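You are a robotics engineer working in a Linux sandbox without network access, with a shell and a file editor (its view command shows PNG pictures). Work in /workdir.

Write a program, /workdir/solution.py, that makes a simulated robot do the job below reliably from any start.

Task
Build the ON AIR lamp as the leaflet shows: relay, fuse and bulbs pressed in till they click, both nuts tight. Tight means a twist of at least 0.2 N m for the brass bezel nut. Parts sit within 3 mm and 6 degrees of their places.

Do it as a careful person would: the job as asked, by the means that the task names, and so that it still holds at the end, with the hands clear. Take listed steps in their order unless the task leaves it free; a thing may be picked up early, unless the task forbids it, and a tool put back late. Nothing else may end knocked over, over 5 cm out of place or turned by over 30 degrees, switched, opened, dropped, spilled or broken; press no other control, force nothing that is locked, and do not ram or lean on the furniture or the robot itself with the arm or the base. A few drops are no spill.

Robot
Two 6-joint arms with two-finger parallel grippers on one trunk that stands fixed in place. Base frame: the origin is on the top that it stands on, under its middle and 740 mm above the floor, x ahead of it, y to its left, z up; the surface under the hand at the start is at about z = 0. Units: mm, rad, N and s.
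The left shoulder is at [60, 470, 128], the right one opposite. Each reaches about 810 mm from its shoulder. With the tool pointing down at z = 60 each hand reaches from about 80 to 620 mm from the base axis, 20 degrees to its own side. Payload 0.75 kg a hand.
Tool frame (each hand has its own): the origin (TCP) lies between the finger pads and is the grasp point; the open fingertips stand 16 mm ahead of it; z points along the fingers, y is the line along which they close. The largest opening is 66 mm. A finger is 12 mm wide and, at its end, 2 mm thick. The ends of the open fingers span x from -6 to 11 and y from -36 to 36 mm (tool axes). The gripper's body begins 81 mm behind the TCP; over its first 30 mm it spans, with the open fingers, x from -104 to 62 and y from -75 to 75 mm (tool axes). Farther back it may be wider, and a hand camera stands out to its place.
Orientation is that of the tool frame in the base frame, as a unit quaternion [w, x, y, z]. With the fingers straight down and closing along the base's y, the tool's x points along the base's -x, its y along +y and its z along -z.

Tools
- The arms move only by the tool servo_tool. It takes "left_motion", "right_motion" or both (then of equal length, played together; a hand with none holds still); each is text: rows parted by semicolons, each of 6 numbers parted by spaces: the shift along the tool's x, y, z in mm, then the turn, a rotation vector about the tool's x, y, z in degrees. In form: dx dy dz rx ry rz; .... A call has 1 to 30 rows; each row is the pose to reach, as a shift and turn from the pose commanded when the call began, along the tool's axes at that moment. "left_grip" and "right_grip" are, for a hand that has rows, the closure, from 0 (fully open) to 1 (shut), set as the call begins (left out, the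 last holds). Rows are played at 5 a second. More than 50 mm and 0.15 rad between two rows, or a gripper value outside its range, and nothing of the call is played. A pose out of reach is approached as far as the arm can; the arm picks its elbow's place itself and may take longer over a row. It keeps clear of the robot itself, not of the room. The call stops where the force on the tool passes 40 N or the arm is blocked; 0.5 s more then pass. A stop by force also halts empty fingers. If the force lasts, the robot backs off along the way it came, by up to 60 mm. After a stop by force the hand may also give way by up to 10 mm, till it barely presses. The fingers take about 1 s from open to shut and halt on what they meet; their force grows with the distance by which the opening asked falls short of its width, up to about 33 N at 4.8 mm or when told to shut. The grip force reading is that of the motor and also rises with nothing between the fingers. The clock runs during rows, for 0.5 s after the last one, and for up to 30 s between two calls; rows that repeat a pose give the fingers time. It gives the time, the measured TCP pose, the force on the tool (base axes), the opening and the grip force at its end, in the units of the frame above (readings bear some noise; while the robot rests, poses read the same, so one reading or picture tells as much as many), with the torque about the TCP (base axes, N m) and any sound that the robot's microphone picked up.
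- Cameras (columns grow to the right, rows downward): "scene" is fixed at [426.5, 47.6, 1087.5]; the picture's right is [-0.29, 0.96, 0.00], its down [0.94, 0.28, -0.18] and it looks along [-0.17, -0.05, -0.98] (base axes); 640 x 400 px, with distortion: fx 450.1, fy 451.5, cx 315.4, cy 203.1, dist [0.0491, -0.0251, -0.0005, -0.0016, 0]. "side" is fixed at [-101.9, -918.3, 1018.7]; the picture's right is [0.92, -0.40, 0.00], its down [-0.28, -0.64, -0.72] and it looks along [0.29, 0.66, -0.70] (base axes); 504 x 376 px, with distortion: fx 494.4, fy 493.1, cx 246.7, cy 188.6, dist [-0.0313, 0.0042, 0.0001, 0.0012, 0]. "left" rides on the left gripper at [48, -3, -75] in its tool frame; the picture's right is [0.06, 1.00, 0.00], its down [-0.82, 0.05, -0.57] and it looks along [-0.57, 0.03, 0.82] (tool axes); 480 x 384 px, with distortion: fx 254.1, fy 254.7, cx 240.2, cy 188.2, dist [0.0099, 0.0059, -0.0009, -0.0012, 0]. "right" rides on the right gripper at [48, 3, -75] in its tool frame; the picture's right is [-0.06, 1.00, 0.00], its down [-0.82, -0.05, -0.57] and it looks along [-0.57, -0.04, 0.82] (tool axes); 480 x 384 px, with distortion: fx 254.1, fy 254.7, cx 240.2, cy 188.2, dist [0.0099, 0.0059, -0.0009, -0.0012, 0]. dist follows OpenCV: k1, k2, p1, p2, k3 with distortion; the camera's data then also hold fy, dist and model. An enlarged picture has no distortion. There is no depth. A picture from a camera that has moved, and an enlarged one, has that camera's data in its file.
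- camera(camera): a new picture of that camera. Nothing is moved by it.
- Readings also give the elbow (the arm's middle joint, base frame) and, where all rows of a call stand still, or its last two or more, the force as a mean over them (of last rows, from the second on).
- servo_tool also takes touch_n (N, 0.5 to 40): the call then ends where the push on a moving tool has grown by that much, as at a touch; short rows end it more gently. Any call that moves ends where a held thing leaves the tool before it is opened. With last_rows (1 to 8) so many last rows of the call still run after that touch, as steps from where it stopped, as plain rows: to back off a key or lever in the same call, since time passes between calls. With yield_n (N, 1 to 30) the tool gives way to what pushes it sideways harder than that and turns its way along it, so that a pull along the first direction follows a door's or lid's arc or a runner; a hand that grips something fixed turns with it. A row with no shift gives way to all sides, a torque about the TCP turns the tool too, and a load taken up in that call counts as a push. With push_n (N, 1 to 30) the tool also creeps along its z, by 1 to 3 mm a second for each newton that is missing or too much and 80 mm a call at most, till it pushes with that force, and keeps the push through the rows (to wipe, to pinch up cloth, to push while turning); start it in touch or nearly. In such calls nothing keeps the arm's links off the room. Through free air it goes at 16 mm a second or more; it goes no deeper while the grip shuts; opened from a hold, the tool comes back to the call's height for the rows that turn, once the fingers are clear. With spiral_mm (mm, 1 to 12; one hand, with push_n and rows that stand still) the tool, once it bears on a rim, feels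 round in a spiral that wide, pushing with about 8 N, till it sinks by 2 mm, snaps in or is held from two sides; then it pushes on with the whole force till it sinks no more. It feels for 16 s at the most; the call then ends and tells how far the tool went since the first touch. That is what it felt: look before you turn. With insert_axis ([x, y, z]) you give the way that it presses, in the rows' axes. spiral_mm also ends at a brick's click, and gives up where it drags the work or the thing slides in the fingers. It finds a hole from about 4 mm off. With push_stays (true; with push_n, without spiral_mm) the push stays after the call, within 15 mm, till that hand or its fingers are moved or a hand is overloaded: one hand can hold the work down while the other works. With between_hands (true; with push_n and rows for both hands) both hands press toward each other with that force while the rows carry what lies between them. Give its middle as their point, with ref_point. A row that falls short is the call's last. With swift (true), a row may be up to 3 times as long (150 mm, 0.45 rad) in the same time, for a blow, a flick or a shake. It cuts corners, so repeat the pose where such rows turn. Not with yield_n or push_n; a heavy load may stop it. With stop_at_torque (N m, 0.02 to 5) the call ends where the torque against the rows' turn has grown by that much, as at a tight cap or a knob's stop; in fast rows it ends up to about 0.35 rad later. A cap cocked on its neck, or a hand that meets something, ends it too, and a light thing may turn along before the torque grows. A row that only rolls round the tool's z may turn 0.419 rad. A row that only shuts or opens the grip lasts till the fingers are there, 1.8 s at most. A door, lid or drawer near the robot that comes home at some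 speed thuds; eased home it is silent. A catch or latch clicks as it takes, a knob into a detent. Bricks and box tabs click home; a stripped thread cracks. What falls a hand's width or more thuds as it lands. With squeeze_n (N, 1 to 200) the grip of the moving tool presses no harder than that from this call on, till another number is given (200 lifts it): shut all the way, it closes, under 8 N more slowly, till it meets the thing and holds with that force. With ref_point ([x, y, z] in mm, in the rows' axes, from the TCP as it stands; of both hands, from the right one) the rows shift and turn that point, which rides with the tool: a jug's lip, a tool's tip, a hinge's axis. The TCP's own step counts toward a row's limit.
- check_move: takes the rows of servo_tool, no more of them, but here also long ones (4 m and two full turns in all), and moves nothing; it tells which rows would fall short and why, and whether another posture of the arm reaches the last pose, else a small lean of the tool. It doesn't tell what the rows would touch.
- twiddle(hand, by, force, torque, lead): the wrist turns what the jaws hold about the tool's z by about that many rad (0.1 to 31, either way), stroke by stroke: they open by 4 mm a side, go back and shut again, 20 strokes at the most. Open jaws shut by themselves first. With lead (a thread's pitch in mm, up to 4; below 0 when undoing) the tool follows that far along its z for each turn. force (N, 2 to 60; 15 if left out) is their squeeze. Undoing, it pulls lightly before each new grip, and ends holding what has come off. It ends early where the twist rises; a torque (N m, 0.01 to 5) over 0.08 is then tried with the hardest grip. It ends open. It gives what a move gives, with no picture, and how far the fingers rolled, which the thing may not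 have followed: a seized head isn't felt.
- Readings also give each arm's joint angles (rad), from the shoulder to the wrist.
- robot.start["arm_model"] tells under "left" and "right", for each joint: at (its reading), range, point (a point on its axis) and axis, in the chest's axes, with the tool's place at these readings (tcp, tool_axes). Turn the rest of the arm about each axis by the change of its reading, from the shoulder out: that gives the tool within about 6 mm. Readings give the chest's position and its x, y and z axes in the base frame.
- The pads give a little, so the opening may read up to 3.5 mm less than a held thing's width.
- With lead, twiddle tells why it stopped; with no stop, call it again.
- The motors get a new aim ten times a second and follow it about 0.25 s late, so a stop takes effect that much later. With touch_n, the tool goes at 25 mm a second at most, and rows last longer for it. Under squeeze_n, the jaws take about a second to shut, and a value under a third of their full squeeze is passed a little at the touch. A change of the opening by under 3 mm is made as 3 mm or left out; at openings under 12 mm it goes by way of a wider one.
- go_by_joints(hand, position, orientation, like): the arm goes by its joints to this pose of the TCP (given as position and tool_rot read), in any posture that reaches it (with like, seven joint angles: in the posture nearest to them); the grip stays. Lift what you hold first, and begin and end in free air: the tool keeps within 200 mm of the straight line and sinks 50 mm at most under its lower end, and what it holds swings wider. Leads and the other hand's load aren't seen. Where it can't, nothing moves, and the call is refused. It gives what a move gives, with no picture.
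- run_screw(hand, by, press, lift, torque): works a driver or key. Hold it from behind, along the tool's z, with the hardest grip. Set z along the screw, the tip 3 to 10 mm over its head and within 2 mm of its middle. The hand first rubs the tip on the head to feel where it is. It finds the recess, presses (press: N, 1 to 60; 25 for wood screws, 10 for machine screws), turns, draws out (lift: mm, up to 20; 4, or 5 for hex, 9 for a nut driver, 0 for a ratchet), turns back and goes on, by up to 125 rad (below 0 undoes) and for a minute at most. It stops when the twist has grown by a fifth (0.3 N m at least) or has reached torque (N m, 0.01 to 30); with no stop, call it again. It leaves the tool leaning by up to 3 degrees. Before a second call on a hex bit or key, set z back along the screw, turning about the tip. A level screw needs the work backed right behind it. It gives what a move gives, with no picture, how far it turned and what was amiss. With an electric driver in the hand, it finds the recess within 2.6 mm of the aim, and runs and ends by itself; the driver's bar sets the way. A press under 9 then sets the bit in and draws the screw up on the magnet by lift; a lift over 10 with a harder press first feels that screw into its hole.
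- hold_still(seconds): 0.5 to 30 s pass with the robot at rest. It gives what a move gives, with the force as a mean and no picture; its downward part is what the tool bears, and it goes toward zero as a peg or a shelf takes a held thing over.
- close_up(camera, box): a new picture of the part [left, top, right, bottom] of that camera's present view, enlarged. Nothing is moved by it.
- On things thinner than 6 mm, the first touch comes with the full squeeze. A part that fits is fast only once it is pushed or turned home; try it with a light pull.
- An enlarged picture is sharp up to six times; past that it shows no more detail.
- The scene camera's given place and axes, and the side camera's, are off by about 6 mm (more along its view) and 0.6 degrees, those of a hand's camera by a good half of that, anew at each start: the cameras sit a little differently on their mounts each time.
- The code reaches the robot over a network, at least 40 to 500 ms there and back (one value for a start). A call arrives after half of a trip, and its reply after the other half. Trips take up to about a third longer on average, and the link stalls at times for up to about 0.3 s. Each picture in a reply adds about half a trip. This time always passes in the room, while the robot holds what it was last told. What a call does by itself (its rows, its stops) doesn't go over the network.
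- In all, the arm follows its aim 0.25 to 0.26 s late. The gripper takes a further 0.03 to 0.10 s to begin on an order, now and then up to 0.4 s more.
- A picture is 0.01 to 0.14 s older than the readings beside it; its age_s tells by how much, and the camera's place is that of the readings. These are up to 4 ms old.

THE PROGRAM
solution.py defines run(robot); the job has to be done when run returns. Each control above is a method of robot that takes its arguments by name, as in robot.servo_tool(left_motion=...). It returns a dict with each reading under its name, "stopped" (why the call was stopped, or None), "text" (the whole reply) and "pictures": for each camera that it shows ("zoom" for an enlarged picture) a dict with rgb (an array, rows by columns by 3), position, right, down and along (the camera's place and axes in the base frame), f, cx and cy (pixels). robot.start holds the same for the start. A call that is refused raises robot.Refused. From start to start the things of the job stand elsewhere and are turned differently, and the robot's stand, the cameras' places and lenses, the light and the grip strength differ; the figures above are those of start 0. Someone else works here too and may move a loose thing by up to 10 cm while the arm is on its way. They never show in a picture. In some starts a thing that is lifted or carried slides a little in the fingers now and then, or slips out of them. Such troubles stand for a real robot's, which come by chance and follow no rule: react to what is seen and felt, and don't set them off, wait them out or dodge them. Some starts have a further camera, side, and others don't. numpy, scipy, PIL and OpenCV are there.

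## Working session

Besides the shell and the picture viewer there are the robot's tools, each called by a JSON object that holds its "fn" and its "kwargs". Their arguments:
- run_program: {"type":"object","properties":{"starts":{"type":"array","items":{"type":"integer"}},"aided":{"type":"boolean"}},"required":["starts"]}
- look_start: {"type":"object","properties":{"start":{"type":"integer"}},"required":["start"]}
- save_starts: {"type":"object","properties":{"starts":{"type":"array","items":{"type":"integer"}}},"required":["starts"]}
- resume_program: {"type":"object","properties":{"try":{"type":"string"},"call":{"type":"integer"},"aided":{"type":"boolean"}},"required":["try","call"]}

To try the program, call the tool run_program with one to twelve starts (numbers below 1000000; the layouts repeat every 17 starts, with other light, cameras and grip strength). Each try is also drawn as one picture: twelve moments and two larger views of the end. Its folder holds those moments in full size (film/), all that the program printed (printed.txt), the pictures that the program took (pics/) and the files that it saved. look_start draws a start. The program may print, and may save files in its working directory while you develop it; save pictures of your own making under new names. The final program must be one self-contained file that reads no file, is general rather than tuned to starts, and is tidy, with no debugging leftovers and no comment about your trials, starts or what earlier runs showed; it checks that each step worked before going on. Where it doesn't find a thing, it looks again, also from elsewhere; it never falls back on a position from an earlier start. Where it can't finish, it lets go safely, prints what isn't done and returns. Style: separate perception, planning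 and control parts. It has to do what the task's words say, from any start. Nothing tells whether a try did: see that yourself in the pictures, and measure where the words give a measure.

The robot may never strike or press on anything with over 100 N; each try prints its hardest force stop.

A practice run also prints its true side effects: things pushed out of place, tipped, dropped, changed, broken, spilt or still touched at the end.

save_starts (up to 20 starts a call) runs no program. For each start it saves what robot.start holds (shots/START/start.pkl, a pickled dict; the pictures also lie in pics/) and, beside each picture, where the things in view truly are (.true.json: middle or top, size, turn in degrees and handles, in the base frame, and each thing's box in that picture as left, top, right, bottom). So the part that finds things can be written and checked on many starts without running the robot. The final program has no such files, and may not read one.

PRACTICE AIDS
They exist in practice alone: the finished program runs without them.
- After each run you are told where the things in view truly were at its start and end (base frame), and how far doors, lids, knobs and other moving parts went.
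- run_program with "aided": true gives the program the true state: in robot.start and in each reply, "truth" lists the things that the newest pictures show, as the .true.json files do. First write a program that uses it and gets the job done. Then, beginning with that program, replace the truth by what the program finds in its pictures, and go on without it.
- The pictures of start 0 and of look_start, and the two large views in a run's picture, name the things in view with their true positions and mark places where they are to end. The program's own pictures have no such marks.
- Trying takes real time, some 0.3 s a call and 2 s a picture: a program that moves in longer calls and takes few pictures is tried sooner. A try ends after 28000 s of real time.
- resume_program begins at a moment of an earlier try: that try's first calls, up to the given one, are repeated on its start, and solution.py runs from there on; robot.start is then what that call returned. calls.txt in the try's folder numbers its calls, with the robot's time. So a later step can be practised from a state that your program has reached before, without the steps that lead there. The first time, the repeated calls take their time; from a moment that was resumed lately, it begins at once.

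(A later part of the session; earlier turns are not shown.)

```bash
cd /workdir; cat runs/057_start314/printed.txt | tail -30; wc -l runs/057_start314/calls.txt; awk 'NR>=985' runs/057_start314/calls.txt | cut -c1-140 | head -120; cat dev/build.py
```

```text
Setback: the arm was stopped: stopped in row 6 (right hand): the held thing left the tool; the commanded pose is now the measured one.
Setback: the nut cannot be taken where it lies.
Setback: the nut cannot be taken where it lies.
Setback: the nut cannot be taken where it lies.
Setback: the nut cannot be taken where it lies.
Setback: the nut cannot be taken where it lies.
Setback: the nut cannot be taken where it lies.
Not done: nut.
1044 runs/057_start314/calls.txt
985 1753.7 s servo_tool
986 1755.5 s servo_tool
987 1761.6 s servo_tool
988 1761.6 s camera
989 1761.8 s close_up
990 1761.9 s close_up
991 1762.0 s close_up
992 1762.1 s close_up
993 1762.3 s close_up
994 1762.4 s close_up
995 1762.5 s close_up
996 1770.5 s servo_tool
997 1771.6 s hold_still
998 1771.7 s camera
999 1778.6 s servo_tool
1000 1779.3 s servo_tool
1001 1780.4 s hold_still
1002 1780.5 s camera
1003 1783.7 s hold_still
1004 1784.8 s servo_tool
1005 1786.7 s servo_tool
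1006 1792.7 s servo_tool
1007 1792.8 s camera
1008 1792.9 s close_up
1009 1793.0 s close_up
1010 1793.2 s close_up
1011 1793.3 s close_up
1012 1793.5 s close_up
1013 1793.6 s close_up
1014 1793.7 s close_up
1015 1800.2 s servo_tool
1016 1801.3 s hold_still
1017 1801.4 s camera
1018 1808.2 s servo_tool
1019 1809.0 s servo_tool
1020 1810.1 s hold_still
1021 1810.2 s camera
1022 1813.3 s hold_still
1023 1814.5 s servo_tool
1024 1816.3 s servo_tool
1025 1822.3 s servo_tool
1026 1822.4 s camera
1027 1822.5 s close_up
1028 1822.7 s close_up
1029 1822.8 s close_up
1030 1822.9 s close_up
1031 1823.0 s close_up
1032 1823.2 s close_up
1033 1823.3 s close_up
1034 1829.9 s servo_tool
1035 1831.0 s hold_still
1036 1831.1 s camera
1037 1838.0 s servo_tool
1038 1838.8 s servo_tool
1039 1839.8 s hold_still
1040 1839.9 s camera
1041 1842.2 s hold_still
1042 1843.4 s servo_tool
1043 1845.2 s servo_tool
1044 1851.2 s servo_tool
import sys
ORDER='a_geom c_kit b_vision d_find h_bench g_plan e_arm f_motion i_skills j_job'.split()
if len(sys.argv)>1 and sys.argv[1]=='dev':
    open('/workdir/solution.py','w').write("import sys; sys.path.insert(0,'/workdir/dev')\nfrom harness import *\ndef run(robot):\n    whole(robot)\n")
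else:
    import re
    s=''.join(l for f in ORDER for l in open(f'/workdir/src/{f}.py') if not l.rstrip().endswith('# DEV'))
    s=re.sub(r'\n{4,}','\n\n\n',s).rstrip()+'\n'
    open(sys.argv[1] if len(sys.argv)>1 else '/workdir/solution.py','w').write(s); print(s.count('\n'),'lines')
```

```bash
cd /workdir; cat src/h_bench.py
```

```text
# ======================================================================================
# Perception, part 3: keeping track of the things on the bench.
# ======================================================================================

AREA = np.array([[-160, -520], [320, 520]])
# Where each hand's camera looks to learn the arm: x, y toward its own side, distance, turn and lean.
SURVEY_LOOKS = ((40, 110, 230, 0, 0), (150, 260, 230, -70, 0), (20, 100, 190, 80, 0), (0, 40, 190, 20, -35),
                (160, 280, 210, 30, -20), (100, 60, 210, -100, 10), (10, 110, 180, -30, 25), (0, 120, 170, 160, 0))

SEARCH_SPOTS = [(x, side * y) for side in (1, -1) for y in (380, 220, 60) for x in (190, 40, -110)]


class Bench:
    """What the program knows of the things, and the looks by which it learns it."""

    def __init__(self, rig):
        self.rig, self.scene, self.heaps, self.misses, self.alarms = rig, None, [], [], []
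        self.looks, self.spots = SURVEY_LOOKS, itertools.cycle(SEARCH_SPOTS)
        self.things = [Thing(BOARD, np.eye(4)), Thing(BASE, np.eye(4)), Thing(GRID, shift(110, 0, MAT_TOP)),
                       Thing(BEZEL, shift(RAILS[0][0], 0, MAT_TOP + 8))]

    def loose(self, seat):
        """The known parts that would suit a seat."""
        return [thing for thing in self.things
                if thing.kind is seat.kind and thing.letter == seat.letter and not thing.seat]

    def others(self, part):
        return [thing for thing in self.things if thing is not part]

    def carrier(self, seat):
        return next(thing for thing in self.things if thing.kind is seat.carrier)

    def place_of(self, seat):
        return self.carrier(seat).T @ seat.T

    def stands_in(self, part, seat, slack=0.0):
        """Whether a bulb, the fuse or the relay stands in this socket, be it home or not."""
        off = (part.T - self.place_of(seat))[:3, 3]
        return seat.kind in PINS and angle_between(part.T[:3, 2], UP) < 10 + 2 * slack \
            and np.linalg.norm(off[:2]) < 2.5 + slack and off[2] < seat.entry - 1 + slack

    def space(self, without=None):
        return Space(self.rig.arms, self.others(without), self.heaps)

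    def travel(self, arm, q, grasp=None):
        """Takes the arm to these joint angles on a free way."""
        way = self.space(grasp and grasp.part).way(arm, q, grasp and grasp.held)
        if way is None:
            raise Setback("there is no free way for the arm")
        self.rig.swing(arm, way)

    def open_hand(self, arm):
        """Opens the fingers as far as there is room, to clear the camera's view."""
        space = self.space()
        for width in np.arange(WIDEST, arm.width + 3, -8):
            if space.free(arm.tool, mitten(width), 3):
                return self.rig.grip(arm, width)

    def park(self, arm):
        """Takes the arm to its own side, out of the fixed camera's view and the other arm's way."""
        q = arm.chain.solve(shift(260, 560 * arm.side, 220) @ DOWN)
        if np.abs(q - arm.q).max() > 0.05:
            if self.scene is None:
                self.rig.swing(arm, [q])
            else:
                self.travel(arm, q)

    def employ(self, arm):
        for other in self.rig.arms:
            if other is not arm:
                self.park(other)

    def survey(self, missing=None):
        """Finds the lamp, and every part that is not fitted yet, with the fixed camera.

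        A missing kind may have been taken for another; then the loose parts are found afresh, that kind first.
        """
        for arm in self.rig.arms:
            self.park(arm)
        whole = View(self.rig.picture("scene"), self.scene)
        if self.scene is None:
            whole.T = inverse(find_board(whole, self.things)) @ whole.given
        points = [(x, y, 15) for x in range(*AREA[:, 0], 30) for y in range(*AREA[:, 1], 30)]
        tiles = [View(self.rig.picture("scene", box), whole.T) for box in tile_boxes(whole, np.array(points), 3)]
        if self.scene is None:
            self.place_cameras(whole, tiles)
        plan = Plan(tiles, *AREA)
        for view in tiles:
            view.level = plan.level
        self.heaps = find_heaps(whole)
        self.follow_frames(tiles)
        self.things = [thing for thing in self.things if thing.seat or thing.kind not in PARTS
                       or not missing and still_there(thing, tiles, near(self.things[:4], thing.middle))]
        if missing:
            self.things += find_parts(plan, self.things, self.unlikely, [missing])
        self.things += find_parts(plan, self.things, self.unlikely)
        dev_things(self)  # DEV

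    def unlikely(self, part):
        """Whether a find lies on a heap, or close looks have twice found no such part there."""
        return sum(miss.kind is part.kind and overlap(miss, part) for miss in self.misses) > 1 \
            or any(heap.clearance(np.array([[*part.middle[:2], 40]]))[0] < -18 for heap in self.heaps)

    def place_cameras(self, whole, tiles):
        """Ties the fixed camera, and through it the robot, to the board."""
        pivot = (90, 0, 20)
        camera, _ = fit_camera(tiles, whole.T, self.things, (), [10, 10, 10, 1, 1, 1], (12, 8, 5, 4), pivot)
        camera, fit = fit_camera(tiles, camera, self.things[:2], self.things[2:], [5, 5, 5, 0.5, 0.5, 0.5], (4, 3, 2),
                                 pivot)
        if fit.support < 0.5:
            raise Setback("the lamp's base is not in sight")
        self.scene = camera
        for view in tiles + [whole]:
            view.T = camera
        base = camera @ inverse(whole.given)
        for arm in self.rig.arms:
            arm.calibration.base = level(base)

    def follow_frames(self, tiles):
        """Finds the lamp by its topmost frame, and the frames that are still loose."""
        frames = self.things[1:4]
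        top = [thing for thing in frames if thing.fitted][-1]
        for thing in [top] + [thing for thing in frames if not thing.fitted]:
            screens = [other for other in self.others(thing) if other.kind is LENS and other.fitted
                       or other.kind not in PARTS and not (other.fitted and thing.fitted)]
            found, support = find_frame(thing, tiles, screens)
            motion = found.T @ inverse(thing.T)
            dev_note("frame", thing, support, to_vector(inverse(thing.T) @ found.T))  # DEV
            if thing is not top:
                thing.T = found.T
            elif support > 0.6 and top.displacement(level(motion)) > 3:
                self.move_lamp(level(motion))

    def move_lamp(self, motion):
        if self.things[1].displacement(motion) > 2.4: dev_note("LAMP MOVED", to_vector(motion))  # DEV
        for thing in self.things:
            if thing.fitted or thing.seat:
                thing.T = motion @ thing.T

    def search(self, seat):
        """Looks over the table with the hands' cameras, on from where the last search ended, for a seat's part."""
        for _ in SEARCH_SPOTS:
            point = np.array([*next(self.spots), MAT_TOP])
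            arm = self.rig.arms[0 if point[1] > 0 else 1]
            self.employ(arm)
            way = self.space().way_to_view(arm, point, 270, view_cost(arm, [], 0, 45))
            if way:
                self.rig.swing(arm, way)
                self.open_hand(arm)
                plan = Plan([self.look(arm)], point[:2] - 170, point[:2] + 170)
                self.things += find_parts(plan, self.things, self.unlikely)
            if self.loose(seat):
                return
        self.misses = []

    def look(self, arm, grasp=None, learn=True):
        """A view from the hand's camera. What it shows of the board and the base refines the arm's calibration."""
        self.rig.call("hold_still", seconds=0.5)
        calibration = arm.calibration
        view = View(self.rig.picture(arm.name), calibration.camera(arm.q))
        riding = [Thing(fingers(round(arm.width), 1.5), np.eye(4))] + ([grasp.held] if grasp else [])
        doubt = calibration.doubt(arm.q)
        marks = self.things[:4 if doubt[1] > 0.4 else 2]

        def screens(camera):
            tool = camera @ inverse(calibration.seat())
            return [thing.at(tool @ thing.T) for thing in riding] + [
                thing for thing in self.others(grasp and grasp.part) if thing not in marks]
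        DEVSTATE["look"] = ""  # DEV
        if learn:
            if calibration.proven:
                self.watch_lamp(view, screens(view.T))
            camera, fit = locate_hand_camera(view, doubt, marks, screens)
            dev_look(self, arm, view, camera, fit)  # DEV
            if fit.support > 0.7 and fit.count > 60:
                calibration.add(arm.q, camera, 4 * fit.covariance)
        view.T = calibration.camera(arm.q)
        view.screens = [riding[0].at(arm.tool)]
        return view

    def watch_things(self, view, part, held=()):
        """Raises a setback, once for each place, where a view shows that a loose thing other than this part moved."""
        for thing in near(self.others(part)[1:], view.T[:3, 3], 260):
            if not (thing.fitted or thing.seat or any(np.linalg.norm(thing.middle - at) < 8 for at in self.alarms)):
                screens = view.screens + list(held) + [other for other in self.others(part)[1:] if other is not thing]
                if has_left(thing, view, screens):
                    self.alarms.append(thing.middle)
                    raise Setback(f"the {thing} has been moved")

    def move_by_stud(self, seat, point):
        """The lamp was drawn by a nut's stud to this point; it turned about the other stud."""
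        here, other = self.place_of(seat)[:3, 3], apply(self.things[1].T, -seat.T[:3, 3])
        self.move_lamp(shift(*point[:2]) @ turn(z=heading(point - other) - heading(here - other)) @ shift(*-here[:2]))

    def watch_lamp(self, view, screens):
        """The lamp stands loose on the mat; follows it where a view shows clearly that it has slid."""
        base = self.things[1]
        shown = apply(base.T, Trace(*entries(view, view.T, [base], screens)[0]).points)
        if len(shown) < 40:
            return

        def motion_to(thing):
            motion = level(thing.T) @ inverse(level(base.T))
            return motion, np.linalg.norm(apply(motion, shown) - shown, axis=1).mean()
        found, fit = measure_frame(base, view, screens, False)
        if fit.count > 80 and fit.support < 0.9:
            found, fit = measure_frame(base, view, screens, True)
        if motion_to(found)[1] > 1.0:
            found, fit = fit_thing(found, [view], screens, (1.5, 1.5, 1.5, 0.3, 0.3, 0.5))
        motion, slide = motion_to(found)
        certain = 4 * np.sqrt(fit.covariance[0, 0] + fit.covariance[1, 1] + 9 * fit.covariance[5, 5])
        if fit.count > 80 and fit.support > 0.75 and slide > 1.5 and base.displacement(motion) > max(2.5, certain):
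            self.move_lamp(motion)

    def calibrate(self, arm):
        """Learns where the arm truly is, from views of the board in different postures."""
        arm.calibration.forget()
        for x, y, distance, yaw, lean in self.looks:
            seat = arm.calibration.seat()
            camera = turn(z=yaw * arm.side) @ turn(y=lean) @ DOWN @ pose(rotation=seat[:3, :3])
            tool = shift(*((x, y * arm.side, 20) - distance * camera[:3, 2])) @ camera @ inverse(seat)
            tool[2, 3] = max(tool[2, 3], 130)
            q, _ = posture(arm, tool)
            if q is not None:
                self.rig.swing(arm, [q])
                self.look(arm)
        self.park(arm)
        arm.calibration.proven = arm.calibration.agreeing() >= 5
        dev_note("agreeing", arm.calibration.agreeing())  # DEV
        if not arm.calibration.proven:
            self.looks = self.looks[2:] + self.looks[:2]
            raise Setback(f"the {arm.name} hand's camera does not find the board")

    def view_of(self, arm, part, earlier, slant=0, leeway=45):
        """A view of a part from close by, from another direction than the earlier views."""
        way = self.space().way_to_view(arm, part.middle, 165 if part.kind in PARTS else 230,
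                                       view_cost(arm, earlier, slant, leeway))
        if way is None:
            raise OutOfView(f"the {part} cannot be looked at")
        self.rig.swing(arm, way)
        self.open_hand(arm)
        view = self.look(arm)
        self.watch_things(view, part)
        return view

    def examine(self, arm, part):
        """Measures where a loose part lies, from two sides; gives the views."""
        views, screens = [], near(self.others(part), part.middle, 70 if part.kind in PARTS else 250)
        for _ in range(2):
            views.append(self.view_of(arm, part, views))
        found, score = measure_loose(part, views, screens)
        if 0.15 < score < 0.6:
            third = self.view_of(arm, part, views)
            for pair in [[view, third] for view in views]:
                found, score, views = max((found, score, views), (*measure_loose(part, pair, screens), pair),
                                          key=lambda option: option[1])
        dev_fit("examine", part, found, score, views, screens)  # DEV
        if score < 0.55:
            if part.kind in PARTS:
                self.misses.append(part)
                self.things.remove(part)
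            raise Setback(f"the {part} is not where it was seen")
        part.T = found.T
        return views

    def in_hand(self, grasp, learn=True):
        """Measures anew how a part sits in the fingers; gives the view."""
        arm = grasp.arm
        view = self.look(arm, grasp, learn)
        if arm.width < 0.5 * grasp.hold.width:
            raise Setback(f"the {grasp.part} has slipped out of the fingers")
        found, score = measure_held(grasp.placed, arm.tool, view, grasp.touched)
        dev_fit("in hand", grasp.placed, found, score, [view], [], arm.tool)  # DEV
        if score < 0.4:
            raise Setback(f"the {grasp.part} is not in the fingers as it was taken")
        grasp.held = found.at(inverse(arm.tool) @ found.T)
        return view

    def on_stud(self, arm, nut, seat):
        """Measures where a nut stands between the open fingers; the lamp has come along with it."""
        view, screens = self.look(arm, learn=False), near(self.others(nut)[2:], nut.middle)
        options = [fit_thing(nut, [view], screens, (reach, reach, 0.5, 0.3, 0.3, 0.3), reach > 2)
                   for reach in (1.5, 4.0)]
        found, fit = max(options, key=lambda option: option[1].support + 0.05 * (option is options[0]))
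        dev_fit("on stud", nut, found, judge(found, fit, view, screens), [view], screens)  # DEV
        if judge(found, fit, view, screens) < 0.45:
            raise Setback("the nut is not between the fingers")
        self.move_by_stud(seat, found.T[:3, 3])
        nut.T = shift(*found.T[:3, 3])

    def sight_seat(self, seat, view, part):
        """Where one view shows a seat to be; the part is in the picture as given."""
        carrier = self.carrier(seat)
        screens = [part] + [thing for thing in self.things if thing.fitted and thing is not carrier]
        found, fit = measure_frame(carrier, view, screens, False)
        if fit.count > 40 and fit.support < 0.75:
            found, fit = measure_frame(carrier, view, screens, True)
            if fit.support < 0.45:
                raise Setback("the lamp is not where it was")
        goal = level(found.T @ inverse(carrier.T)) @ self.place_of(seat)
        dev_note("seat", goal[:2, 3] - self.place_of(seat)[:2, 3], fit.support, fit.count)  # DEV
        return goal

    def inspect(self, arm, part, seat):
        """How high a part that was let go stands over its seat, by slanting views."""
        views = []
        for _ in range(2):
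            views.append(self.view_of(arm, part, views, 45, 15))
            goal = self.sight_seat(seat, views[-1], part)
            expected = part.at(nearest_alike(part, goal, part.T))
            screens = near(self.others(part), part.middle, 70 if part.kind in PARTS else 250)
            found, score = measure_seated(expected, views, screens, seat.entry)
            dev_fit("inspect", expected, found, score, views, screens)  # DEV
            if score > 0.6:
                break
        if score < 0.45:
            part.seat = None
            raise Setback(f"the {part} is not in its seat")
        part.T = found.T
        base = part.shape.corners[0]
        return float((apply(found.T, base) - apply(expected.T, base))[:, 2].max())
```

```bash
cd /workdir; cat src/f_motion.py | sed -n 1,140p; cat src/e_arm.py | sed -n 1,149p
```

```text
# ======================================================================================
# Control, part 2: moving the soft arms. Each joint trails its command by a sag and by a
# friction band, so the commands lead the wanted angles by what the readings have shown.
# ======================================================================================

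class Setback(Exception):
    """A step did not work; the caller looks again and tries anew."""


class OutOfView(Setback):
    """An arm has no way to a view of a part."""


def quaternion(T):
    x, y, z, w = Rotation.from_matrix(T[:3, :3]).as_quat()
    return [float(w), float(x), float(y), float(z)]


JOINT_GRAIN, JOINT_SCATTER = np.radians(0.03), np.radians(0.12)
STIFFNESS = np.array([80.0, 265.0, 265.0, 67.0, 67.0, 9.5])  # N m for each radian that a joint trails.


class Trail:
    """How far each joint's command must lead it: an offset, a share of its load, and its friction."""

    def __init__(self, chain):
        self.chain = chain
        self.terms = np.radians([[0, 0, 0.13], [0, -0.13, 0.66], [0, -0.16, 0.38],
                                 [0, -0.5, 0.1], [0, -0.3, 0.2], [0, 0, 0.17]])
        spread = np.radians([[0.03, 0, 0.05], [0.2, 0.04, 0.15], [0.15, 0.06, 0.1],
                             [0.05, 0.5, 0.05], [0.05, 0.3, 0.07], [0.05, 0, 0.07]])
        self.covariance = np.array([np.diag(row ** 2) for row in spread])

    def features(self, q, way):
        return np.stack([np.ones(6), self.chain.weight_torques(q), way * np.ones(6)], 1)

    def lead(self, q, way=0.0):
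        return (self.terms * self.features(q, way)).sum(1)

    def learn(self, q, way, lead):
        for j, f in enumerate(self.features(q, way)):
            if way[j]:
                self.covariance[j, 0, 0] += np.radians(0.02) ** 2
                gain = self.covariance[j] @ f / (f @ self.covariance[j] @ f + JOINT_SCATTER ** 2)
                self.terms[j] += gain * np.clip(lead[j] - self.terms[j] @ f, -0.008, 0.008)
                self.covariance[j] -= np.outer(gain, f @ self.covariance[j])


class Arm:
    """The state of one arm: what it reads and what it was told."""

    def __init__(self, name, start):
        self.name, self.side = name, 1 if name == "left" else -1
        self.chain = Chain(start["arm_model"][name], np.array(start["chest position"]))
        self.trail = Trail(self.chain)
        self.read(start)
        self.aim, self.aim_known = self.q + self.trail.lead(self.q), False
        mount = inverse(self.chain.forward(self.q)) @ View(start["pictures"][name]).given
        self.calibration = Calibration(self.chain, np.eye(4), mount)

    def read(self, reply):
        """Takes in a reply; the joint angles are sharpened with the finer reading of the tool's place."""
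        self.all_joints = np.array(reply[self.name + "_joint angles"], float)
        q = self.all_joints[JOINTS]
        w, x, y, z = reply[self.name + "_tool_rot"]
        read = pose(reply[self.name + "_position"], Rotation.from_quat([x, y, z, w]).as_matrix())
        weights = np.r_[np.full(3, 1 / 0.12), np.full(3, 1 / np.radians(0.06))]
        error = difference(read, self.chain.forward(q))
        J = self.chain.jacobian(q) * weights[:, None]
        self.q = q + np.linalg.solve(J.T @ J + np.eye(6) / 0.0005 ** 2,
                                     J.T @ (weights * np.r_[error[:3], np.radians(error[3:])]))
        self.width = float(reply[self.name + "_grip_width"])
        self.force = np.array(reply[self.name + "_wrist_force"], float)  # DEV
        self.torque = np.array(reply[self.name + "_ft_torque"], float)

    @property
    def tool(self):
        return self.calibration.tool(self.q)

    @property
    def shoulder(self):
        return apply(self.calibration.foot(self.calibration.x), self.chain.shoulder)

    @property
    def roll(self):
        """The last joint's angle about the tool's z, in degrees."""
        return np.degrees(self.chain.sense * self.q[5])

    @property
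    def twist(self):
        """The torque about the tool's z (N m) by the last joint's give, without its friction."""
        return STIFFNESS[5] * (self.chain.sense * (self.aim - self.q)[5] - self.trail.terms[5, 2])

    def joints(self, T):
        q = self.calibration.joints(T)
        if q is None:
            raise Setback("a pose is out of reach")
        return q

    def commands(self, path):
        """The commands that draw the joints along a path of angles, and the way each turns last."""
        aims, before, way = [], self.q, np.zeros(6)
        for q in path:
            moving = np.abs(q - before) > JOINT_GRAIN
            way, before = np.where(moving, np.sign(q - before), way), np.where(moving, q, before)
            aims.append(before + self.trail.lead(before, way))
        return aims, way

    def correction(self, goal, weights, point):
        """The joint step toward a pose that turns as few joints as it can, since each adds scatter."""
        tool = self.tool
        error = difference(goal @ shift(*point), tool @ shift(*point)) * weights
        J = np.stack([difference(self.calibration.tool(self.q + d) @ shift(*point), tool @ shift(*point))
                      for d in np.eye(6) * 1e-3], 1) * 1e3 * weights[:, None]
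        best = (np.inf, None)
        for chosen in list(itertools.product((False, True), repeat=6))[1:]:
            part, step = J[:, chosen], np.zeros(6)
            step[list(chosen)] = np.linalg.solve(part.T @ part + 100 * np.eye(sum(chosen)), part.T @ error)
            cost = ((error - J @ step) ** 2).sum() + 0.25 * ((part * JOINT_SCATTER) ** 2).sum()
            best = min(best, (cost, step), key=lambda pair: pair[0])
        return best[1], np.linalg.norm(error)

    def pushing(self, T, point, force):
        """The command with which the tool, held up at T, pushes straight down with a point that rides with it."""
        q, tool = self.joints(T), self.calibration.tool
        torques = force * np.array([apply(tool(q) - tool(q + d), point)[2] for d in np.eye(6) * 1e-3])
        return q + self.trail.lead(q, 0.5 * np.tanh(torques / 0.3)) + torques / STIFFNESS

    def paced(self, aims):
        """These commands, with more put in between wherever a row would step too far."""
        rows = []
        for a, b in zip([self.aim] + aims, aims):
            step = difference(self.chain.forward(b), self.chain.forward(a))
            size = max(np.linalg.norm(step[:3]) / 45, np.linalg.norm(step[3:]) / (8 if (a - b)[:5].any() else 23.5))
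            rows += list(np.linspace(a, b, int(size) + 2)[1:])
        return rows

    def rows(self, aims):


# ======================================================================================
# Control, part 1: kinematics and calibration of one arm.
# ======================================================================================

JOINTS = [0, 1, 3, 4, 5, 6]


def about_y(a):
    c, s = np.cos(a), np.sin(a)
    return np.array([[c, 0, s], [0, 1, 0], [-s, 0, c]])


def about_z(a):
    c, s = np.cos(a), np.sin(a)
    return np.array([[c, -s, 0], [s, c, 0], [0, 0, 1]])


class Chain:
    """The nominal arm in the robot's base frame; joint angles are in radians."""

    def __init__(self, model, chest):
        points, at = np.array(model["point"])[JOINTS], np.array(model["at"])[JOINTS]
        self.shoulder = points[1] + chest
        self.sense = np.sign(model["axis"][0][2])
        self.limits = np.array(model["range"])[JOINTS]
        upper = points[2] - points[1]
        self.lengths = [np.linalg.norm(v) for v in (upper, points[4] - points[2], model["tcp"] - points[4])]
        self.crank = np.arctan2(upper @ about_z(self.sense * at[0])[:, 0], upper[2]) - at[1]

    def links(self, q):
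        """The tool's pose, a point on each joint's axis, and the axes."""
        plane = about_z(self.sense * q[0])
        forearm = plane @ about_y(q[1] + q[2])
        rolled = forearm @ about_z(self.sense * q[3])
        tool = rolled @ about_y(q[4]) @ about_z(self.sense * q[5])
        elbow = self.shoulder + self.lengths[0] * (plane @ about_y(q[1] + self.crank))[:, 2]
        wrist = elbow + self.lengths[1] * forearm[:, 2]
        axes = [self.sense * UP, plane[:, 1], plane[:, 1], self.sense * forearm[:, 2], rolled[:, 1],
                self.sense * tool[:, 2]]
        points = [self.shoulder, self.shoulder, elbow, wrist, wrist, wrist]
        return pose(wrist + self.lengths[2] * tool[:, 2], tool), np.array(points), np.array(axes)

    def forward(self, q):
        return self.links(q)[0]

    def jacobian(self, q):
        tool, points, axes = self.links(q)
        return np.vstack([np.cross(axes, tool[:3, 3] - points).T, axes.T])

    def solve(self, T):
        """Joint angles, with the elbow up and the wrist bent down, or None if T is too far."""
        reach = T[:3, 3] - self.lengths[2] * T[:3, 2] - self.shoulder
        a, b, c = self.lengths[0], self.lengths[1], np.linalg.norm(reach)
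        if not abs(a - b) + 1 < c < a + b - 0.1:
            return None
        swing, slope = np.arctan2(reach[1], reach[0]), np.arccos(reach[2] / c)
        upper = slope - np.arccos((a * a + c * c - b * b) / (2 * a * c))
        fore = slope + np.arccos((b * b + c * c - a * a) / (2 * b * c))
        rest = (about_z(swing) @ about_y(fore)).T @ T[:3, :3]
        return np.array([self.sense * swing, upper - self.crank, fore - upper + self.crank,
                         self.sense * np.arctan2(rest[1, 2], rest[0, 2]), np.arccos(np.clip(rest[2, 2], -1, 1)),
                         self.sense * np.arctan2(rest[2, 1], -rest[2, 0])])

    def weight_torques(self, q):
        """Rough torque (N m) of the arm's own weight on each joint."""
        tool, points, axes = self.links(q)
        middles = ((points[1] + points[2]) / 2, (points[2] + points[3]) / 2, (points[3] + tool[:3, 3]) / 2)
        torques = np.zeros(6)
        for middle, kilograms, last in zip(middles, (0.8, 1.0, 0.7), (2, 3, 5)):
            lever = middle - points[:last]
            torques[:last] += kilograms * 9.81e-3 * (lever[:, 0] * axes[:last, 1] - lever[:, 1] * axes[:last, 0])
        return torques


class Calibration:
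    """Where the hand and its camera truly are in the world, given the joint readings.

    Unknowns: the place of the arm's foot (6), the joints' zero offsets (6), their give under the
    arm's weight (6) and the seat of the camera on the hand (6).
    """

    SPREAD = np.r_[15, 15, 8, 0.5, 0.5, 1.0, 1.0, 0.7, 1.0, 2.5, 2.0, 4.0,
                   0.01, 0.1, 0.2, 0.3, 0.3, 0.01, 4, 4, 4, 0.4, 0.4, 0.4]

    def __init__(self, chain, base, mount):
        self.chain, self.base, self.mount = chain, base, mount
        self.forget()

    def forget(self):
        self.x, self.covariance = np.zeros(24), np.diag(self.SPREAD ** 2)
        self.sightings, self.slopes, self.proven = [], [], False

    def foot(self, x):
        return self.base @ shift(300, 0, 0) @ from_vector(x[:6]) @ shift(-300, 0, 0)

    def slack(self, q, x):
        return np.radians(x[6:12] + x[12:18] * self.chain.weight_torques(q))

    def seat(self, x=None):
        """The camera's pose in the tool frame."""
        return moved(self.mount, (self.x if x is None else x)[18:])

    def tool(self, q, x=None):
        x = self.x if x is None else x
        return self.foot(x) @ self.chain.forward(q + self.slack(q, x))

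    def camera(self, q, x=None):
        return self.tool(q, x) @ self.seat(x)

    def joints(self, T):
        """The readings at which the tool truly has this world pose, or None."""
        q = self.chain.solve(inverse(self.foot(self.x)) @ T)
        return None if q is None else q - self.slack(q - np.radians(self.x[6:12]), self.x)

    def camera_slope(self, q, x):
        T = self.camera(q, x)
        return np.stack([difference(self.camera(q, x + d), T) for d in np.eye(24) * 0.01], 1) / 0.01

    def doubt(self, q):
        """Spread of the camera's place (mm) and of its turn (degrees) at these readings."""
        J = self.camera_slope(q, self.x)
        variance = np.diag(J @ self.covariance @ J.T)
        return np.sqrt(variance[:3].max()), np.sqrt(variance[3:].max())

    def add(self, q, T, covariance):
        """Takes in one camera pose that was measured in the world."""
        floor = np.diag(np.r_[np.full(3, 0.15), np.full(3, 0.04)] ** 2)
        self.sightings.append((q, T, np.linalg.inv(covariance + floor)))
        self.update()

    def agreeing(self):
        """How many of the sightings the calibration explains."""
        errors = [difference(T, self.camera(q)) for q, T, _ in self.sightings]
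        return sum(np.linalg.norm(error[:3]) < 5 and np.linalg.norm(error[3:]) < 1.2 for error in errors)

    def update(self):
        kept = self.slopes if len(self.slopes) > 4 else []
        self.slopes = kept + [self.camera_slope(q, self.x) for q, _, _ in self.sightings[len(kept):]]
        for tolerance in (1e4, 100.0, 15.0, 15.0):
            matrix = np.diag(self.SPREAD ** -2.0)
            vector = -matrix @ self.x
            for J, (q, T, information) in zip(self.slopes, self.sightings):
                error = difference(T, self.camera(q))
                weighted = J.T @ information / (1 + error @ information @ error / tolerance)
                matrix, vector = matrix + weighted @ J, vector + weighted @ error
            self.covariance = np.linalg.inv(matrix)
            self.x = self.x + self.covariance @ vector
```

```bash
cd /workdir; cat src/c_kit.py; sed -n 120,200p src/d_find.py; ls runs/057_start314
```

```text
# ======================================================================================
# The kit. The world frame lies on the table under the middle of the lamp's base: x points
# away from the reader of the letters, y along the lamp toward the O, z up.
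# ======================================================================================

MAT_TOP, BASE_TOP, STUD_TOP, HOLDER_TOP = 10.0, 26.0, 92.0, 24.0
MAT_CENTRE, MAT_HALF, MAT_COLOUR = (85.0, 0.0), (160.0, 400.0), (0.8, 1.0, 0.85)
STUDS = (158.0, -158.0)
CELLS = (120.0, 72.0, 24.0, -24.0, -72.0, -120.0)
LETTER_CELLS = {"O": 120.0, "N": 72.0, "A": -24.0, "I": -72.0, "R": -120.0}
RELAY_SOCKET, FUSE_SOCKET = (12.0, 24.0), (-14.0, 24.0)
HOLDERS = [(185.0, side * y) for side in (1, -1) for y in (260.0, 310.0, 360.0)]
RELAY_HOLDER = (120.0, 235.0)
RAILS = ((203.0, 96.0), (203.0, -96.0))
LEAFLET = Shape().solid([(x, y, z) for y in (-218, 218) for x, z in ((257, 0), (407, 262), (430, 0))])
FLOOR = Shape().block((-400, 500), (-900, 900), (-50, 0)).block(
    *[(c - h, c + h) for c, h in zip(MAT_CENTRE, MAT_HALF)], (-10, MAT_TOP))


def make_board():
    """The mat with its holders and rails."""
    board = Shape().mark(rectangle(*MAT_HALF, MAT_TOP, MAT_CENTRE))
    for centre in HOLDERS:
        board.box(17, 17, MAT_TOP, HOLDER_TOP, centre).mark(ring(5.6, HOLDER_TOP, centre))
    board.box(17, 17, MAT_TOP, HOLDER_TOP, RELAY_HOLDER)
    for centre in RAILS:
        board.solid(np.vstack([rectangle(35, 4, z, centre) for z in (MAT_TOP, MAT_TOP + 8)]))
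    return board


def make_base():
    base = Shape().box(40, 175, MAT_TOP, BASE_TOP)
    for y in LETTER_CELLS.values():
        base.mark(ring(8.1, BASE_TOP + 0.1, (0, y))).mark(ring(4.95, BASE_TOP + 0.1, (0, y)))
    base.mark(ring(4.5, BASE_TOP, FUSE_SOCKET)).mark(rectangle(5.2, 7.2, BASE_TOP, RELAY_SOCKET))
    for y in STUDS:
        base.lathe([(2.8, BASE_TOP), (2.9, STUD_TOP - 1), (2.0, STUD_TOP)], (0, y), sides=12)
    return base


def make_grid():
    grid = Shape().box(29, 146, 0, 40)
    for y in CELLS:
        grid.mark(rectangle(25, 22, 40, (0, y)))
    for y in STUDS:
        grid.box(14, 12, 0, 43, (0, y)).mark(ring(3.65, 43, (0, y)))
    return grid


def make_bezel():
    bezel = Shape().box(29, 172, 0, 8)
    for y in LETTER_CELLS.values():
        bezel.mark(rectangle(22.4, 20.4, 8, (0, y)))
    for y in STUDS:
        bezel.mark(ring(3.7, 8, (0, y)))
    return bezel


# The letters as strokes through (up, right) points on the lens's face.
STROKES = {
    "O": [[(13, -3.9), (13, 3.9), (7.8, 9.1), (-7.8, 9.1), (-13, 3.9), (-13, -3.9), (-7.8, -9.1), (7.8, -9.1),
           (13, -3.9)]],
    "N": [[(-13, -9.1), (13, -9.1), (-13, 9.1), (13, 9.1)]],
    "A": [[(-12.6, -10.2), (13, 0), (-12.6, 10.2)], [(-4.7, -6), (-4.7, 6)]],
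    "I": [[(13, 0), (-13, 0)]],
    "R": [[(-13, -7.7), (13, -7.7), (13, 3.9), (9.1, 8.6), (3.4, 8.6), (-0.4, 3.9), (-0.4, -7.7)],
          [(-0.4, 1.5), (-13, 9.1)]]}
FACE_SCALE, FACE_HALF = 10, 17
FLANGE_BOTTOM, FLANGE_TOP, LENS_TOP, LETTER_TOP = 6.5, 9.4, 20.5, 22.0


def letter_mask(letter):
    """The letter as a picture; rows run along the lens's x, columns along its y."""
    mask = np.zeros((2 * FACE_HALF * FACE_SCALE + 1,) * 2, np.uint8)
    for stroke in STROKES[letter]:
        points = np.array(stroke, float) * (1, -1)
            along = unit(b - a)
            across = 2.35 * along[::-1] * (1, -1)
            a, b = a - 2.1 * along, b + 2.1 * along
            corners = (np.array([a + across, b + across, b - across, a - across]) + FACE_HALF) * FACE_SCALE
            cv2.fillConvexPoly(mask, np.round(corners[:, ::-1]).astype(np.int32), 1)
    return mask


def make_lens(letter=None):
    lens = Shape().box(24.3, 20.7, 0, FLANGE_BOTTOM).box(27.4, 23.4, FLANGE_BOTTOM, FLANGE_TOP)
    lens.box(20.8, 18.6, FLANGE_TOP, LENS_TOP)
    if letter:
        for contour in cv2.findContours(letter_mask(letter), cv2.RETR_LIST, cv2.CHAIN_APPROX_NONE)[0]:
            outline = cv2.approxPolyDP(contour, 5, True)[:, 0, ::-1] / FACE_SCALE - FACE_HALF
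            lens.mark(np.c_[outline, np.full(len(outline), LETTER_TOP)])
    return lens


def make_bulb():
    bulb = Shape().lathe([(4.6, 0), (4.6, 8)]).lathe([(7, 8), (7, 16)])
    return bulb.lathe([(7, 16), (9.05, 21.1), (9.05, 31), (7.3, 35.5), (3.6, 38.1), (0.5, 38.7)])


def make_fuse():
    return Shape().lathe([(3.5, 0), (4.25, 0.8), (4.25, 8.7)]).lathe([(7.05, 8.7), (7.05, 27.7), (6, 28.8)])


def make_relay():
    return Shape().rounded(4.7, 6.9, 0, 10, 0.8).rounded(8.5, 11, 9, 35, 1.2)


def make_nut():
    return Shape().lathe([(6.3, 0), (6.3, 4)]).lathe([(12.6, 4), (12.6, 13)]).mark(ring(3.25, 13))


class Kind:
    """A kind of part. Its frame lies at the end that goes in first, with z up when it is fitted."""

    def __init__(self, name, shape, count, middle, colours=(), rests=(), period=360.0):
        """middle is the height of its body's middle; rests are (turn, that middle's height, odds) as it may lie."""
        self.name, self.shape, self.count, self.middle = name, shape, count, middle
        self.colours, self.rests, self.period = colours, rests, period
        self.height = max(corners[:, 2].max() for corners in shape.corners)


BOARD = Kind("board", make_board(), 1, 20.0)
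BASE = Kind("base", make_base(), 1, 20.0, period=180.0)
GRID = Kind("grid", make_grid(), 1, 20.0, (), [(turn(), 20, 1)], 180.0)
BEZEL = Kind("bezel", make_bezel(), 1, 4.0, (), [(turn(), 4, 1)])
BULB = Kind("bulb", make_bulb(), 5, 26.5, ("white",), [(turn(y=90), 9, 1), (turn(), 28, 0.85)], 0.0)
FUSE = Kind("fuse", make_fuse(), 1, 19.0, ("orange",),
            [(turn(y=90), 7, 1), (turn(), 19, 0.85), (turn(y=180), 10, 0.85)], 0.0)
RELAY = Kind("relay", make_relay(), 1, 22.0, ("blue",),
             [(turn(y=90), 8.5, 1), (turn(x=90), 11, 1), (turn(), 22, 0.85), (turn(y=180), 13, 0.9)], 180.0)
NUT = Kind("nut", make_nut(), 2, 8.5, ("brass", "white"),
           [(turn(), 8.5, 1), (turn(y=180), 4.5, 0.95), (turn(y=90), 12.6, 0.9), (turn(y=40), 8, 0.85)], 0.0)
LENS = Kind("lens", make_lens(), 5, 15.0, ("red",), [(turn(), 15, 1)], 180.0)
LETTERED = {letter: make_lens(letter) for letter in STROKES}
LETTER_MASKS = {letter: letter_mask(letter) for letter in STROKES}
PINS, PARTS, FRAMES = (RELAY, FUSE, BULB), (LENS, RELAY, FUSE, NUT, BULB), (BASE, GRID, BEZEL)


class Seat:
    """Where a part belongs: a pose on the base or, for a lens, on the grid.

    The part begins to enter at the height entry over that pose, and it stays there by itself from the height safe.
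    """

    def __init__(self, kind, place, entry, safe, letter=None):
        self.kind, self.T, self.entry, self.safe, self.letter = kind, shift(*place), entry, safe, letter
        self.carrier = GRID if kind is LENS else BASE

    def __str__(self):
        return f"{self.kind.name} {self.letter}" if self.letter else self.kind.name


# The leaflet's steps. Within one the order is free; inner places come first, as they are harder to reach.
STEPS = [[Seat(RELAY, (*RELAY_SOCKET, BASE_TOP - 9), 9, 6), Seat(FUSE, (*FUSE_SOCKET, BASE_TOP - 8.7), 8.7, 5)],
         [Seat(BULB, (0, LETTER_CELLS[letter], BASE_TOP - 8), 8, 4.5) for letter in "ANIOR"],
         [Seat(GRID, (0, 0, BASE_TOP), STUD_TOP - BASE_TOP, 4)],
         [Seat(LENS, (0, LETTER_CELLS[letter], 40 - FLANGE_BOTTOM), FLANGE_BOTTOM, 4, letter) for letter in "ANIOR"],
         [Seat(BEZEL, (0, 0, BASE_TOP + 43), STUD_TOP - BASE_TOP - 43, 4)],
         [Seat(NUT, (0, y, BASE_TOP + 51), STUD_TOP - BASE_TOP - 51, 10) for y in STUDS]]
THREAD = 6.0  # A nut slides down its stud to this height over its seat.


def ground(point, things=()):
    """The height of the table, the mat or the highest of these frames under a point."""
    z = MAT_TOP if (np.abs(np.asarray(point[:2]) - MAT_CENTRE) < MAT_HALF).all() else 0.0
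    for thing in things:
        corner = thing.shape.corners[0].max(0)
        if thing.kind in FRAMES and (np.abs(apply(inverse(thing.T), point)[:2]) < corner[:2]).all():
            z = max(z, thing.T[2, 3] + corner[2])
    return z
            depth = np.minimum(pixels, view.size - 1 - pixels).min(-1)
            better = depth > inset
            self.rgb[better] = view.sample(pixels, view.rgb)[better]
            self.source[better], inset[better] = k, depth[better]
        self.level = float(np.median(self.rgb[self.source >= 0][:, 1])) if (self.source >= 0).any() else 1.0

    def spots(self, kind):
        """Places that have a kind's colour, the likeliest first, each with the view that shows it."""
        found = []
        for colour in kind.colours:
            mask = cv2.morphologyEx(coloured(self.rgb, colour, self.level).astype(np.uint8), cv2.MORPH_CLOSE,
                                    np.ones((1, 1) if colour == "white" else (4, 4), np.uint8))
            if kind in (NUT, LENS):
                mask = without_holes(mask, 900 if kind is LENS else 90)
            depth = cv2.GaussianBlur(cv2.distanceTransform(mask, cv2.DIST_L2, 5), (0, 0), 1.5)
            least, most = {LENS: (10, 60), NUT: (2.2 if colour == "brass" else 9, 14)}.get(kind, (3.5, 1e4))
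            merit = depth if colour != "white" else depth / 20
            if kind is BULB:
                bright = np.sqrt(self.rgb.min(2).astype(np.float32))
                merit = cv2.GaussianBlur(bright, (0, 0), 4) - 0.5 * cv2.GaussianBlur(bright, (0, 0), 12)
            peaks = (merit >= cv2.dilate(merit, np.ones((15, 15)))) & (depth > least) & (depth < most)
            found += [(merit[i, j], np.r_[self.low + (i, j), self.z], self.views[self.source[i, j]])
                      for i, j in np.argwhere(peaks)]
        return [spot[1:] for spot in sorted(found, key=lambda spot: -spot[0])]


def without_holes(mask, largest):
    _, labels, stats, _ = cv2.connectedComponentsWithStats(1 - mask, connectivity=4)
    return mask | (stats[:, cv2.CC_STAT_AREA] < largest)[labels].astype(np.uint8)


def coloured(rgb, colour, level):
    """Which pixels have this colour; level is the brightness of the ground in that picture."""
    r, g, b = np.moveaxis(rgb.astype(np.float32) + 3, -1, 0)
    return {"red": lambda: (r > 2.1 * g) & (r > 2.0 * b) & (g < 1.45 * b),
            "orange": lambda: ((r > 1.22 * g) | (r > 250)) & (g > 1.3 * b) & (g < 2.7 * b) & (r > 1.7 * b),
            "brass": lambda: (r > 0.9 * g) & (r < 1.65 * g) & (g > 1.4 * b),
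            "teal": lambda: (g > 1.4 * r) & (b > 1.55 * r) & (b < 1.4 * g),
            "blue": lambda: (b > 1.6 * r) & (b > 1.3 * g),
            "white": lambda: np.minimum(np.minimum(r, g), 1.1 * b) > min(1.5 * level, 215)}[colour]()


def find_heaps(view):
    """The cloth that lies about on the table, as convex heaps that do not overhang their foot."""
    mask = cv2.morphologyEx(coloured(view.rgb, "teal", view.level).astype(np.uint8), cv2.MORPH_OPEN, np.ones((3, 3)))
    mask, heaps = cv2.morphologyEx(mask, cv2.MORPH_CLOSE, np.ones((7, 7))), []
    for contour in cv2.findContours(mask, cv2.RETR_EXTERNAL, cv2.CHAIN_APPROX_SIMPLE)[0]:
        if cv2.contourArea(contour) > 300:
            low, high = (view.on_level(cv2.convexHull(contour)[:, 0], z) for z in (0.0, 55.0))
            shared = cv2.intersectConvexConvex(*(outline[:, :2].astype(np.float32) for outline in (low, high)))[1]
            if shared is not None:
                high = np.c_[shared[:, 0], np.full(len(shared), 55.0)]
            middle = (high.min(0) + high.max(0)) / 2
            if not ground(middle) and (np.abs(middle[:2]) < (350, 750)).all():
                heaps.append(Shape().solid(np.vstack([low, high, middle + 0.65 * (high - middle) + 35 * UP])))
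    return heaps


def colour_share(thing, view, screens=()):
    """How much of a part's body shows its colour in this view."""
    corners = thing.shape.corners[-1]
    middle = corners.mean(0)
    inside = np.vstack([middle + share * (corners - middle) for share in (0.5, 0.65, 0.8)])
    points = apply(thing.T, inside)
    pixels = view.project(points)
    keep = view.contains(pixels)
    for screen in screens:
        to_screen = inverse(screen.T)
        keep &= ~screen.shape.hides(apply(to_screen, view.T[:3, 3]), apply(to_screen, points))
    if keep.sum() < 4:
        return 0.0
    rgb = view.sample(pixels[keep][None], view.rgb)[0]
    return float(np.any([coloured(rgb, colour, view.level) for colour in thing.kind.colours], 0).mean())


def near(things, point, distance=70.0):
    """The things that may reach to within about this distance of a point."""
    return [thing for thing in things
            if thing.shape.clearance(apply(inverse(thing.T), [point]))[0] < distance]


calls.txt
film
film.png
pics
printed.txt
solution.py
```

```bash
cd /workdir; sed -n 140,273p src/f_motion.py; ls shots | tr '\n' ' '; ls runs/057_start314/film
```

```text
    def rows(self, aims):
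        to_command = inverse(self.chain.forward(self.aim))
        return ";".join(" ".join(f"{v:.3f}" for v in to_vector(to_command @ self.chain.forward(aim)))
                        for aim in aims)


class Rig:
    """Both arms, the cameras and the microphone; a click is put down to the subject of the work in hand."""

    def __init__(self, robot):
        self.robot, self.subject, self.clicked = robot, None, set()
        self.arms = [Arm(name, robot.start) for name in ("left", "right")]
        self.gains = {name: white_balance(robot.start["pictures"][name]) for name in ("scene", "left", "right")}

    def call(self, tool, **arguments):
        try:
            self.reply = getattr(self.robot, tool)(**arguments)
        except self.robot.Refused as refusal:
            raise Setback(f"{tool} was refused: {refusal}")
        for arm in self.arms:
            arm.read(self.reply)
        if any(line.startswith("heard") and ("snap" in line or "click" in line)
               for line in self.reply["text"].splitlines()):
            self.clicked.add(self.subject)
        dev_call(self, tool, arguments)  # DEV
        return self.reply

    def play(self, arm, aims, grip=None, **options):
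        """Sends one arm its commands, joint angles for each row; gives why it was stopped, or None."""
        aims = arm.paced(list(aims))
        if grip is not None:
            options[arm.name + "_grip"] = float(np.clip(1 - grip / WIDEST, 0, 1))
        for first in range(0, len(aims), 30):
            part = aims[first:first + 30]
            reply = self.call("servo_tool", **{arm.name + "_motion": arm.rows(part)}, **options)
            stopped, arm.aim = reply["stopped"], part[-1]
            if stopped or "push_n" in options or "out of reach" in reply["text"]:
                arm.aim, arm.aim_known = arm.q, False
                self.resume(arm)
            if stopped:
                return stopped
        return None

    def resume(self, arm):
        """After a call that set its own commands, gives the arm one that the program knows, where it stands."""
        if not arm.aim_known:
            aim = arm.q + arm.trail.lead(arm.q)
            before = arm.tool  # DEV
            T = arm.chain.forward(aim)
            with contextlib.suppress(Setback):
                self.call("go_by_joints", hand=arm.name, position=[float(v) for v in T[:3, 3]],
                          orientation=quaternion(T), like=[float(v) for v in arm.all_joints])
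                arm.aim, arm.aim_known = aim, True
            dev_note("resume", arm.aim_known, difference(arm.tool, before)[:3])  # DEV

    def follow(self, arm, path, free=True, **options):
        """Draws an arm along a path of joint angles; in free air the trail is learnt from it."""
        (aims, way), before = arm.commands(path), arm.q
        stopped = self.play(arm, aims + aims[-1:], **options)
        if stopped:
            raise Setback(f"the arm was stopped: {stopped}")
        if np.abs(arm.q - aims[-1]).max() > 0.08:
            arm.aim_known = False
            self.resume(arm)
            raise Setback("the arm fell short of its way")
        if free and arm.aim_known:
            arm.trail.learn(arm.q, way * (way * (arm.q - before) > 3 * JOINT_GRAIN), arm.aim - arm.q)

    def glide(self, arm, goal, stride=20.0, **options):
        """Moves the tool along a straight line."""
        v = difference(goal, arm.tool)
        count = int(np.ceil(max(np.linalg.norm(v[:3]) / stride, np.linalg.norm(v[3:]) / 4, 1)))
        self.follow(arm, [arm.joints(moved(arm.tool, v * k / count)) for k in range(1, count + 1)], **options)

    def settle(self, arm, goal, tolerance, point, weights=(1, 1, 0.6, 0.4, 0.4, 0.4), tries=12):
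        """Corrects the tool until a point that rides with it is where the goal has it; gives the error left."""
        extra = np.zeros(6)
        for attempt in range(tries + 1):
            (step, error), before = arm.correction(goal, np.array(weights), point), arm.q
            if error < tolerance * (1 + 0.05 * attempt) or attempt == tries:
                SETTLES.append((attempt, error))  # DEV
                return error
            extra = extra * (extra * step > 0)
            stopped = self.play(arm, [arm.q + step + arm.trail.lead(arm.q, np.sign(step)) + extra])
            if stopped:
                raise Setback(f"the arm was stopped: {stopped}")
            stuck = np.abs(arm.q - before) < 0.4 * np.abs(step)
            extra = stuck * np.clip(extra + np.sign(step) * 0.7 * JOINT_SCATTER, -0.008, 0.008)

    def push(self, arm, T, point, force):
        """Builds up a push straight down."""
        aim = arm.pushing(T, point, force)
        self.play(arm, list(np.linspace(arm.aim, aim, 4)[1:]) + [aim] * 2)

    def relax(self, arm):
        """Takes off whatever the tool pushes with, where it stands."""
        self.play(arm, [arm.q + arm.trail.lead(arm.q)] * 2)

    def swing(self, arm, stops):
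        """Turns the joints evenly from one set of angles to the next."""
        path = []
        for a, b in zip([arm.q] + stops, stops):
            tools = [arm.chain.forward(a + share * (b - a)) for share in np.linspace(0, 1, 13)]
            steps = np.array([difference(T, before) for before, T in zip(tools, tools[1:])])
            pace = max(np.linalg.norm(steps[:, :3], axis=1).max() / 32, np.linalg.norm(steps[:, 3:], axis=1).max() / 6)
            count = int(np.ceil(12 * pace * 1.2)) + 1
            ease = np.interp(np.arange(1, count + 1) / count, [0, 0.15, 0.85, 1], [0, 0.09, 0.91, 1])
            path += [a + share * (b - a) for share in ease]
        self.follow(arm, path)

    def grip(self, arm, width):
        """Sets the opening while the arm stands still."""
        self.play(arm, [arm.aim] * 3, grip=width)

    def roll(self, arm, angle, stride, **options):
        """Turns the hand about its own axis by the last joint alone; gives why it was stopped, or None."""
        step = np.eye(6)[5] * arm.chain.sense * np.radians(angle)
        count = int(np.ceil(abs(angle) / stride))
        return self.play(arm, [arm.aim + step * min(k / count, 1) for k in range(1, count + 3)], **options)

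    def picture(self, camera, box=None):
        if box is None:
            picture = self.robot.camera(camera=camera)["pictures"][camera]
        else:
            picture = self.robot.close_up(camera=camera, box=[int(v) for v in box])["pictures"]["zoom"]
        return dict(picture, gains=self.gains[camera])


TRAILS, SETTLES = [], []  # DEV
def dev_call(rig, tool, arguments):  # DEV
    rig.count = getattr(rig, "count", 0) + 1  # DEV
    extra = [l for l in rig.reply["text"].split("\n") if not l.startswith(("left_", "right_", "chest", "time_s", "left joints", "right joints", "stops so far"))]  # DEV
    far = [(a.name, np.degrees(a.q).round(0), np.degrees(a.aim - a.q).round(1)) for a in rig.arms if tool == "hold_still" and np.abs(a.aim - a.q).max() > 0.05]  # DEV
    if extra or far: print("   [%.0f %s] %s %s" % (rig.reply["time_s"], tool, " | ".join(extra)[:400], far or ""))  # DEV
0 1 10 1000 1001 1002 1003 1004 1005 1006 1007 1008 1009 1010 1011 1012 1013 1014 1015 1016 1017 1018 1019 1020 1021 1022 1023 1024 1025 1026 1027 1028 1029 1030 1031 1032 1033 1034 1035 1036 1037 1038 1039 1040 1041 1042 1043 1044 1045 1046 1047 1048 1049 1050 1051 1052 1053 1054 1055 1056 1057 1058 1059 1060 1061 1062 1063 1064 1065 1066 1067 1068 1069 1070 1071 1072 1073 1074 1075 1076 1077 1078 1079 1080 1081 1082 1083 1084 1085 1086 1087 1088 1089 1090 1091 1092 1093 1094 1095 1096 1097 11 12 13 14 15 16 2 3 304 4 5 54 6 7 70 8 9 00_0s.png
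01_66s.png
02_127s.png
03_228s.png
04_356s.png
05_544s.png
06_760s.png
07_988s.png
08_1227s.png
09_1467s.png
10_1730s.png
11_1851s.png
```

{"fn": "save_starts", "kwargs": {"starts": [314]}}

```text
shots/314: start.pkl, pics/000_scene.true.json, pics/000_right.true.json, pics/000_left.true.json, pics/000_side.true.json
```

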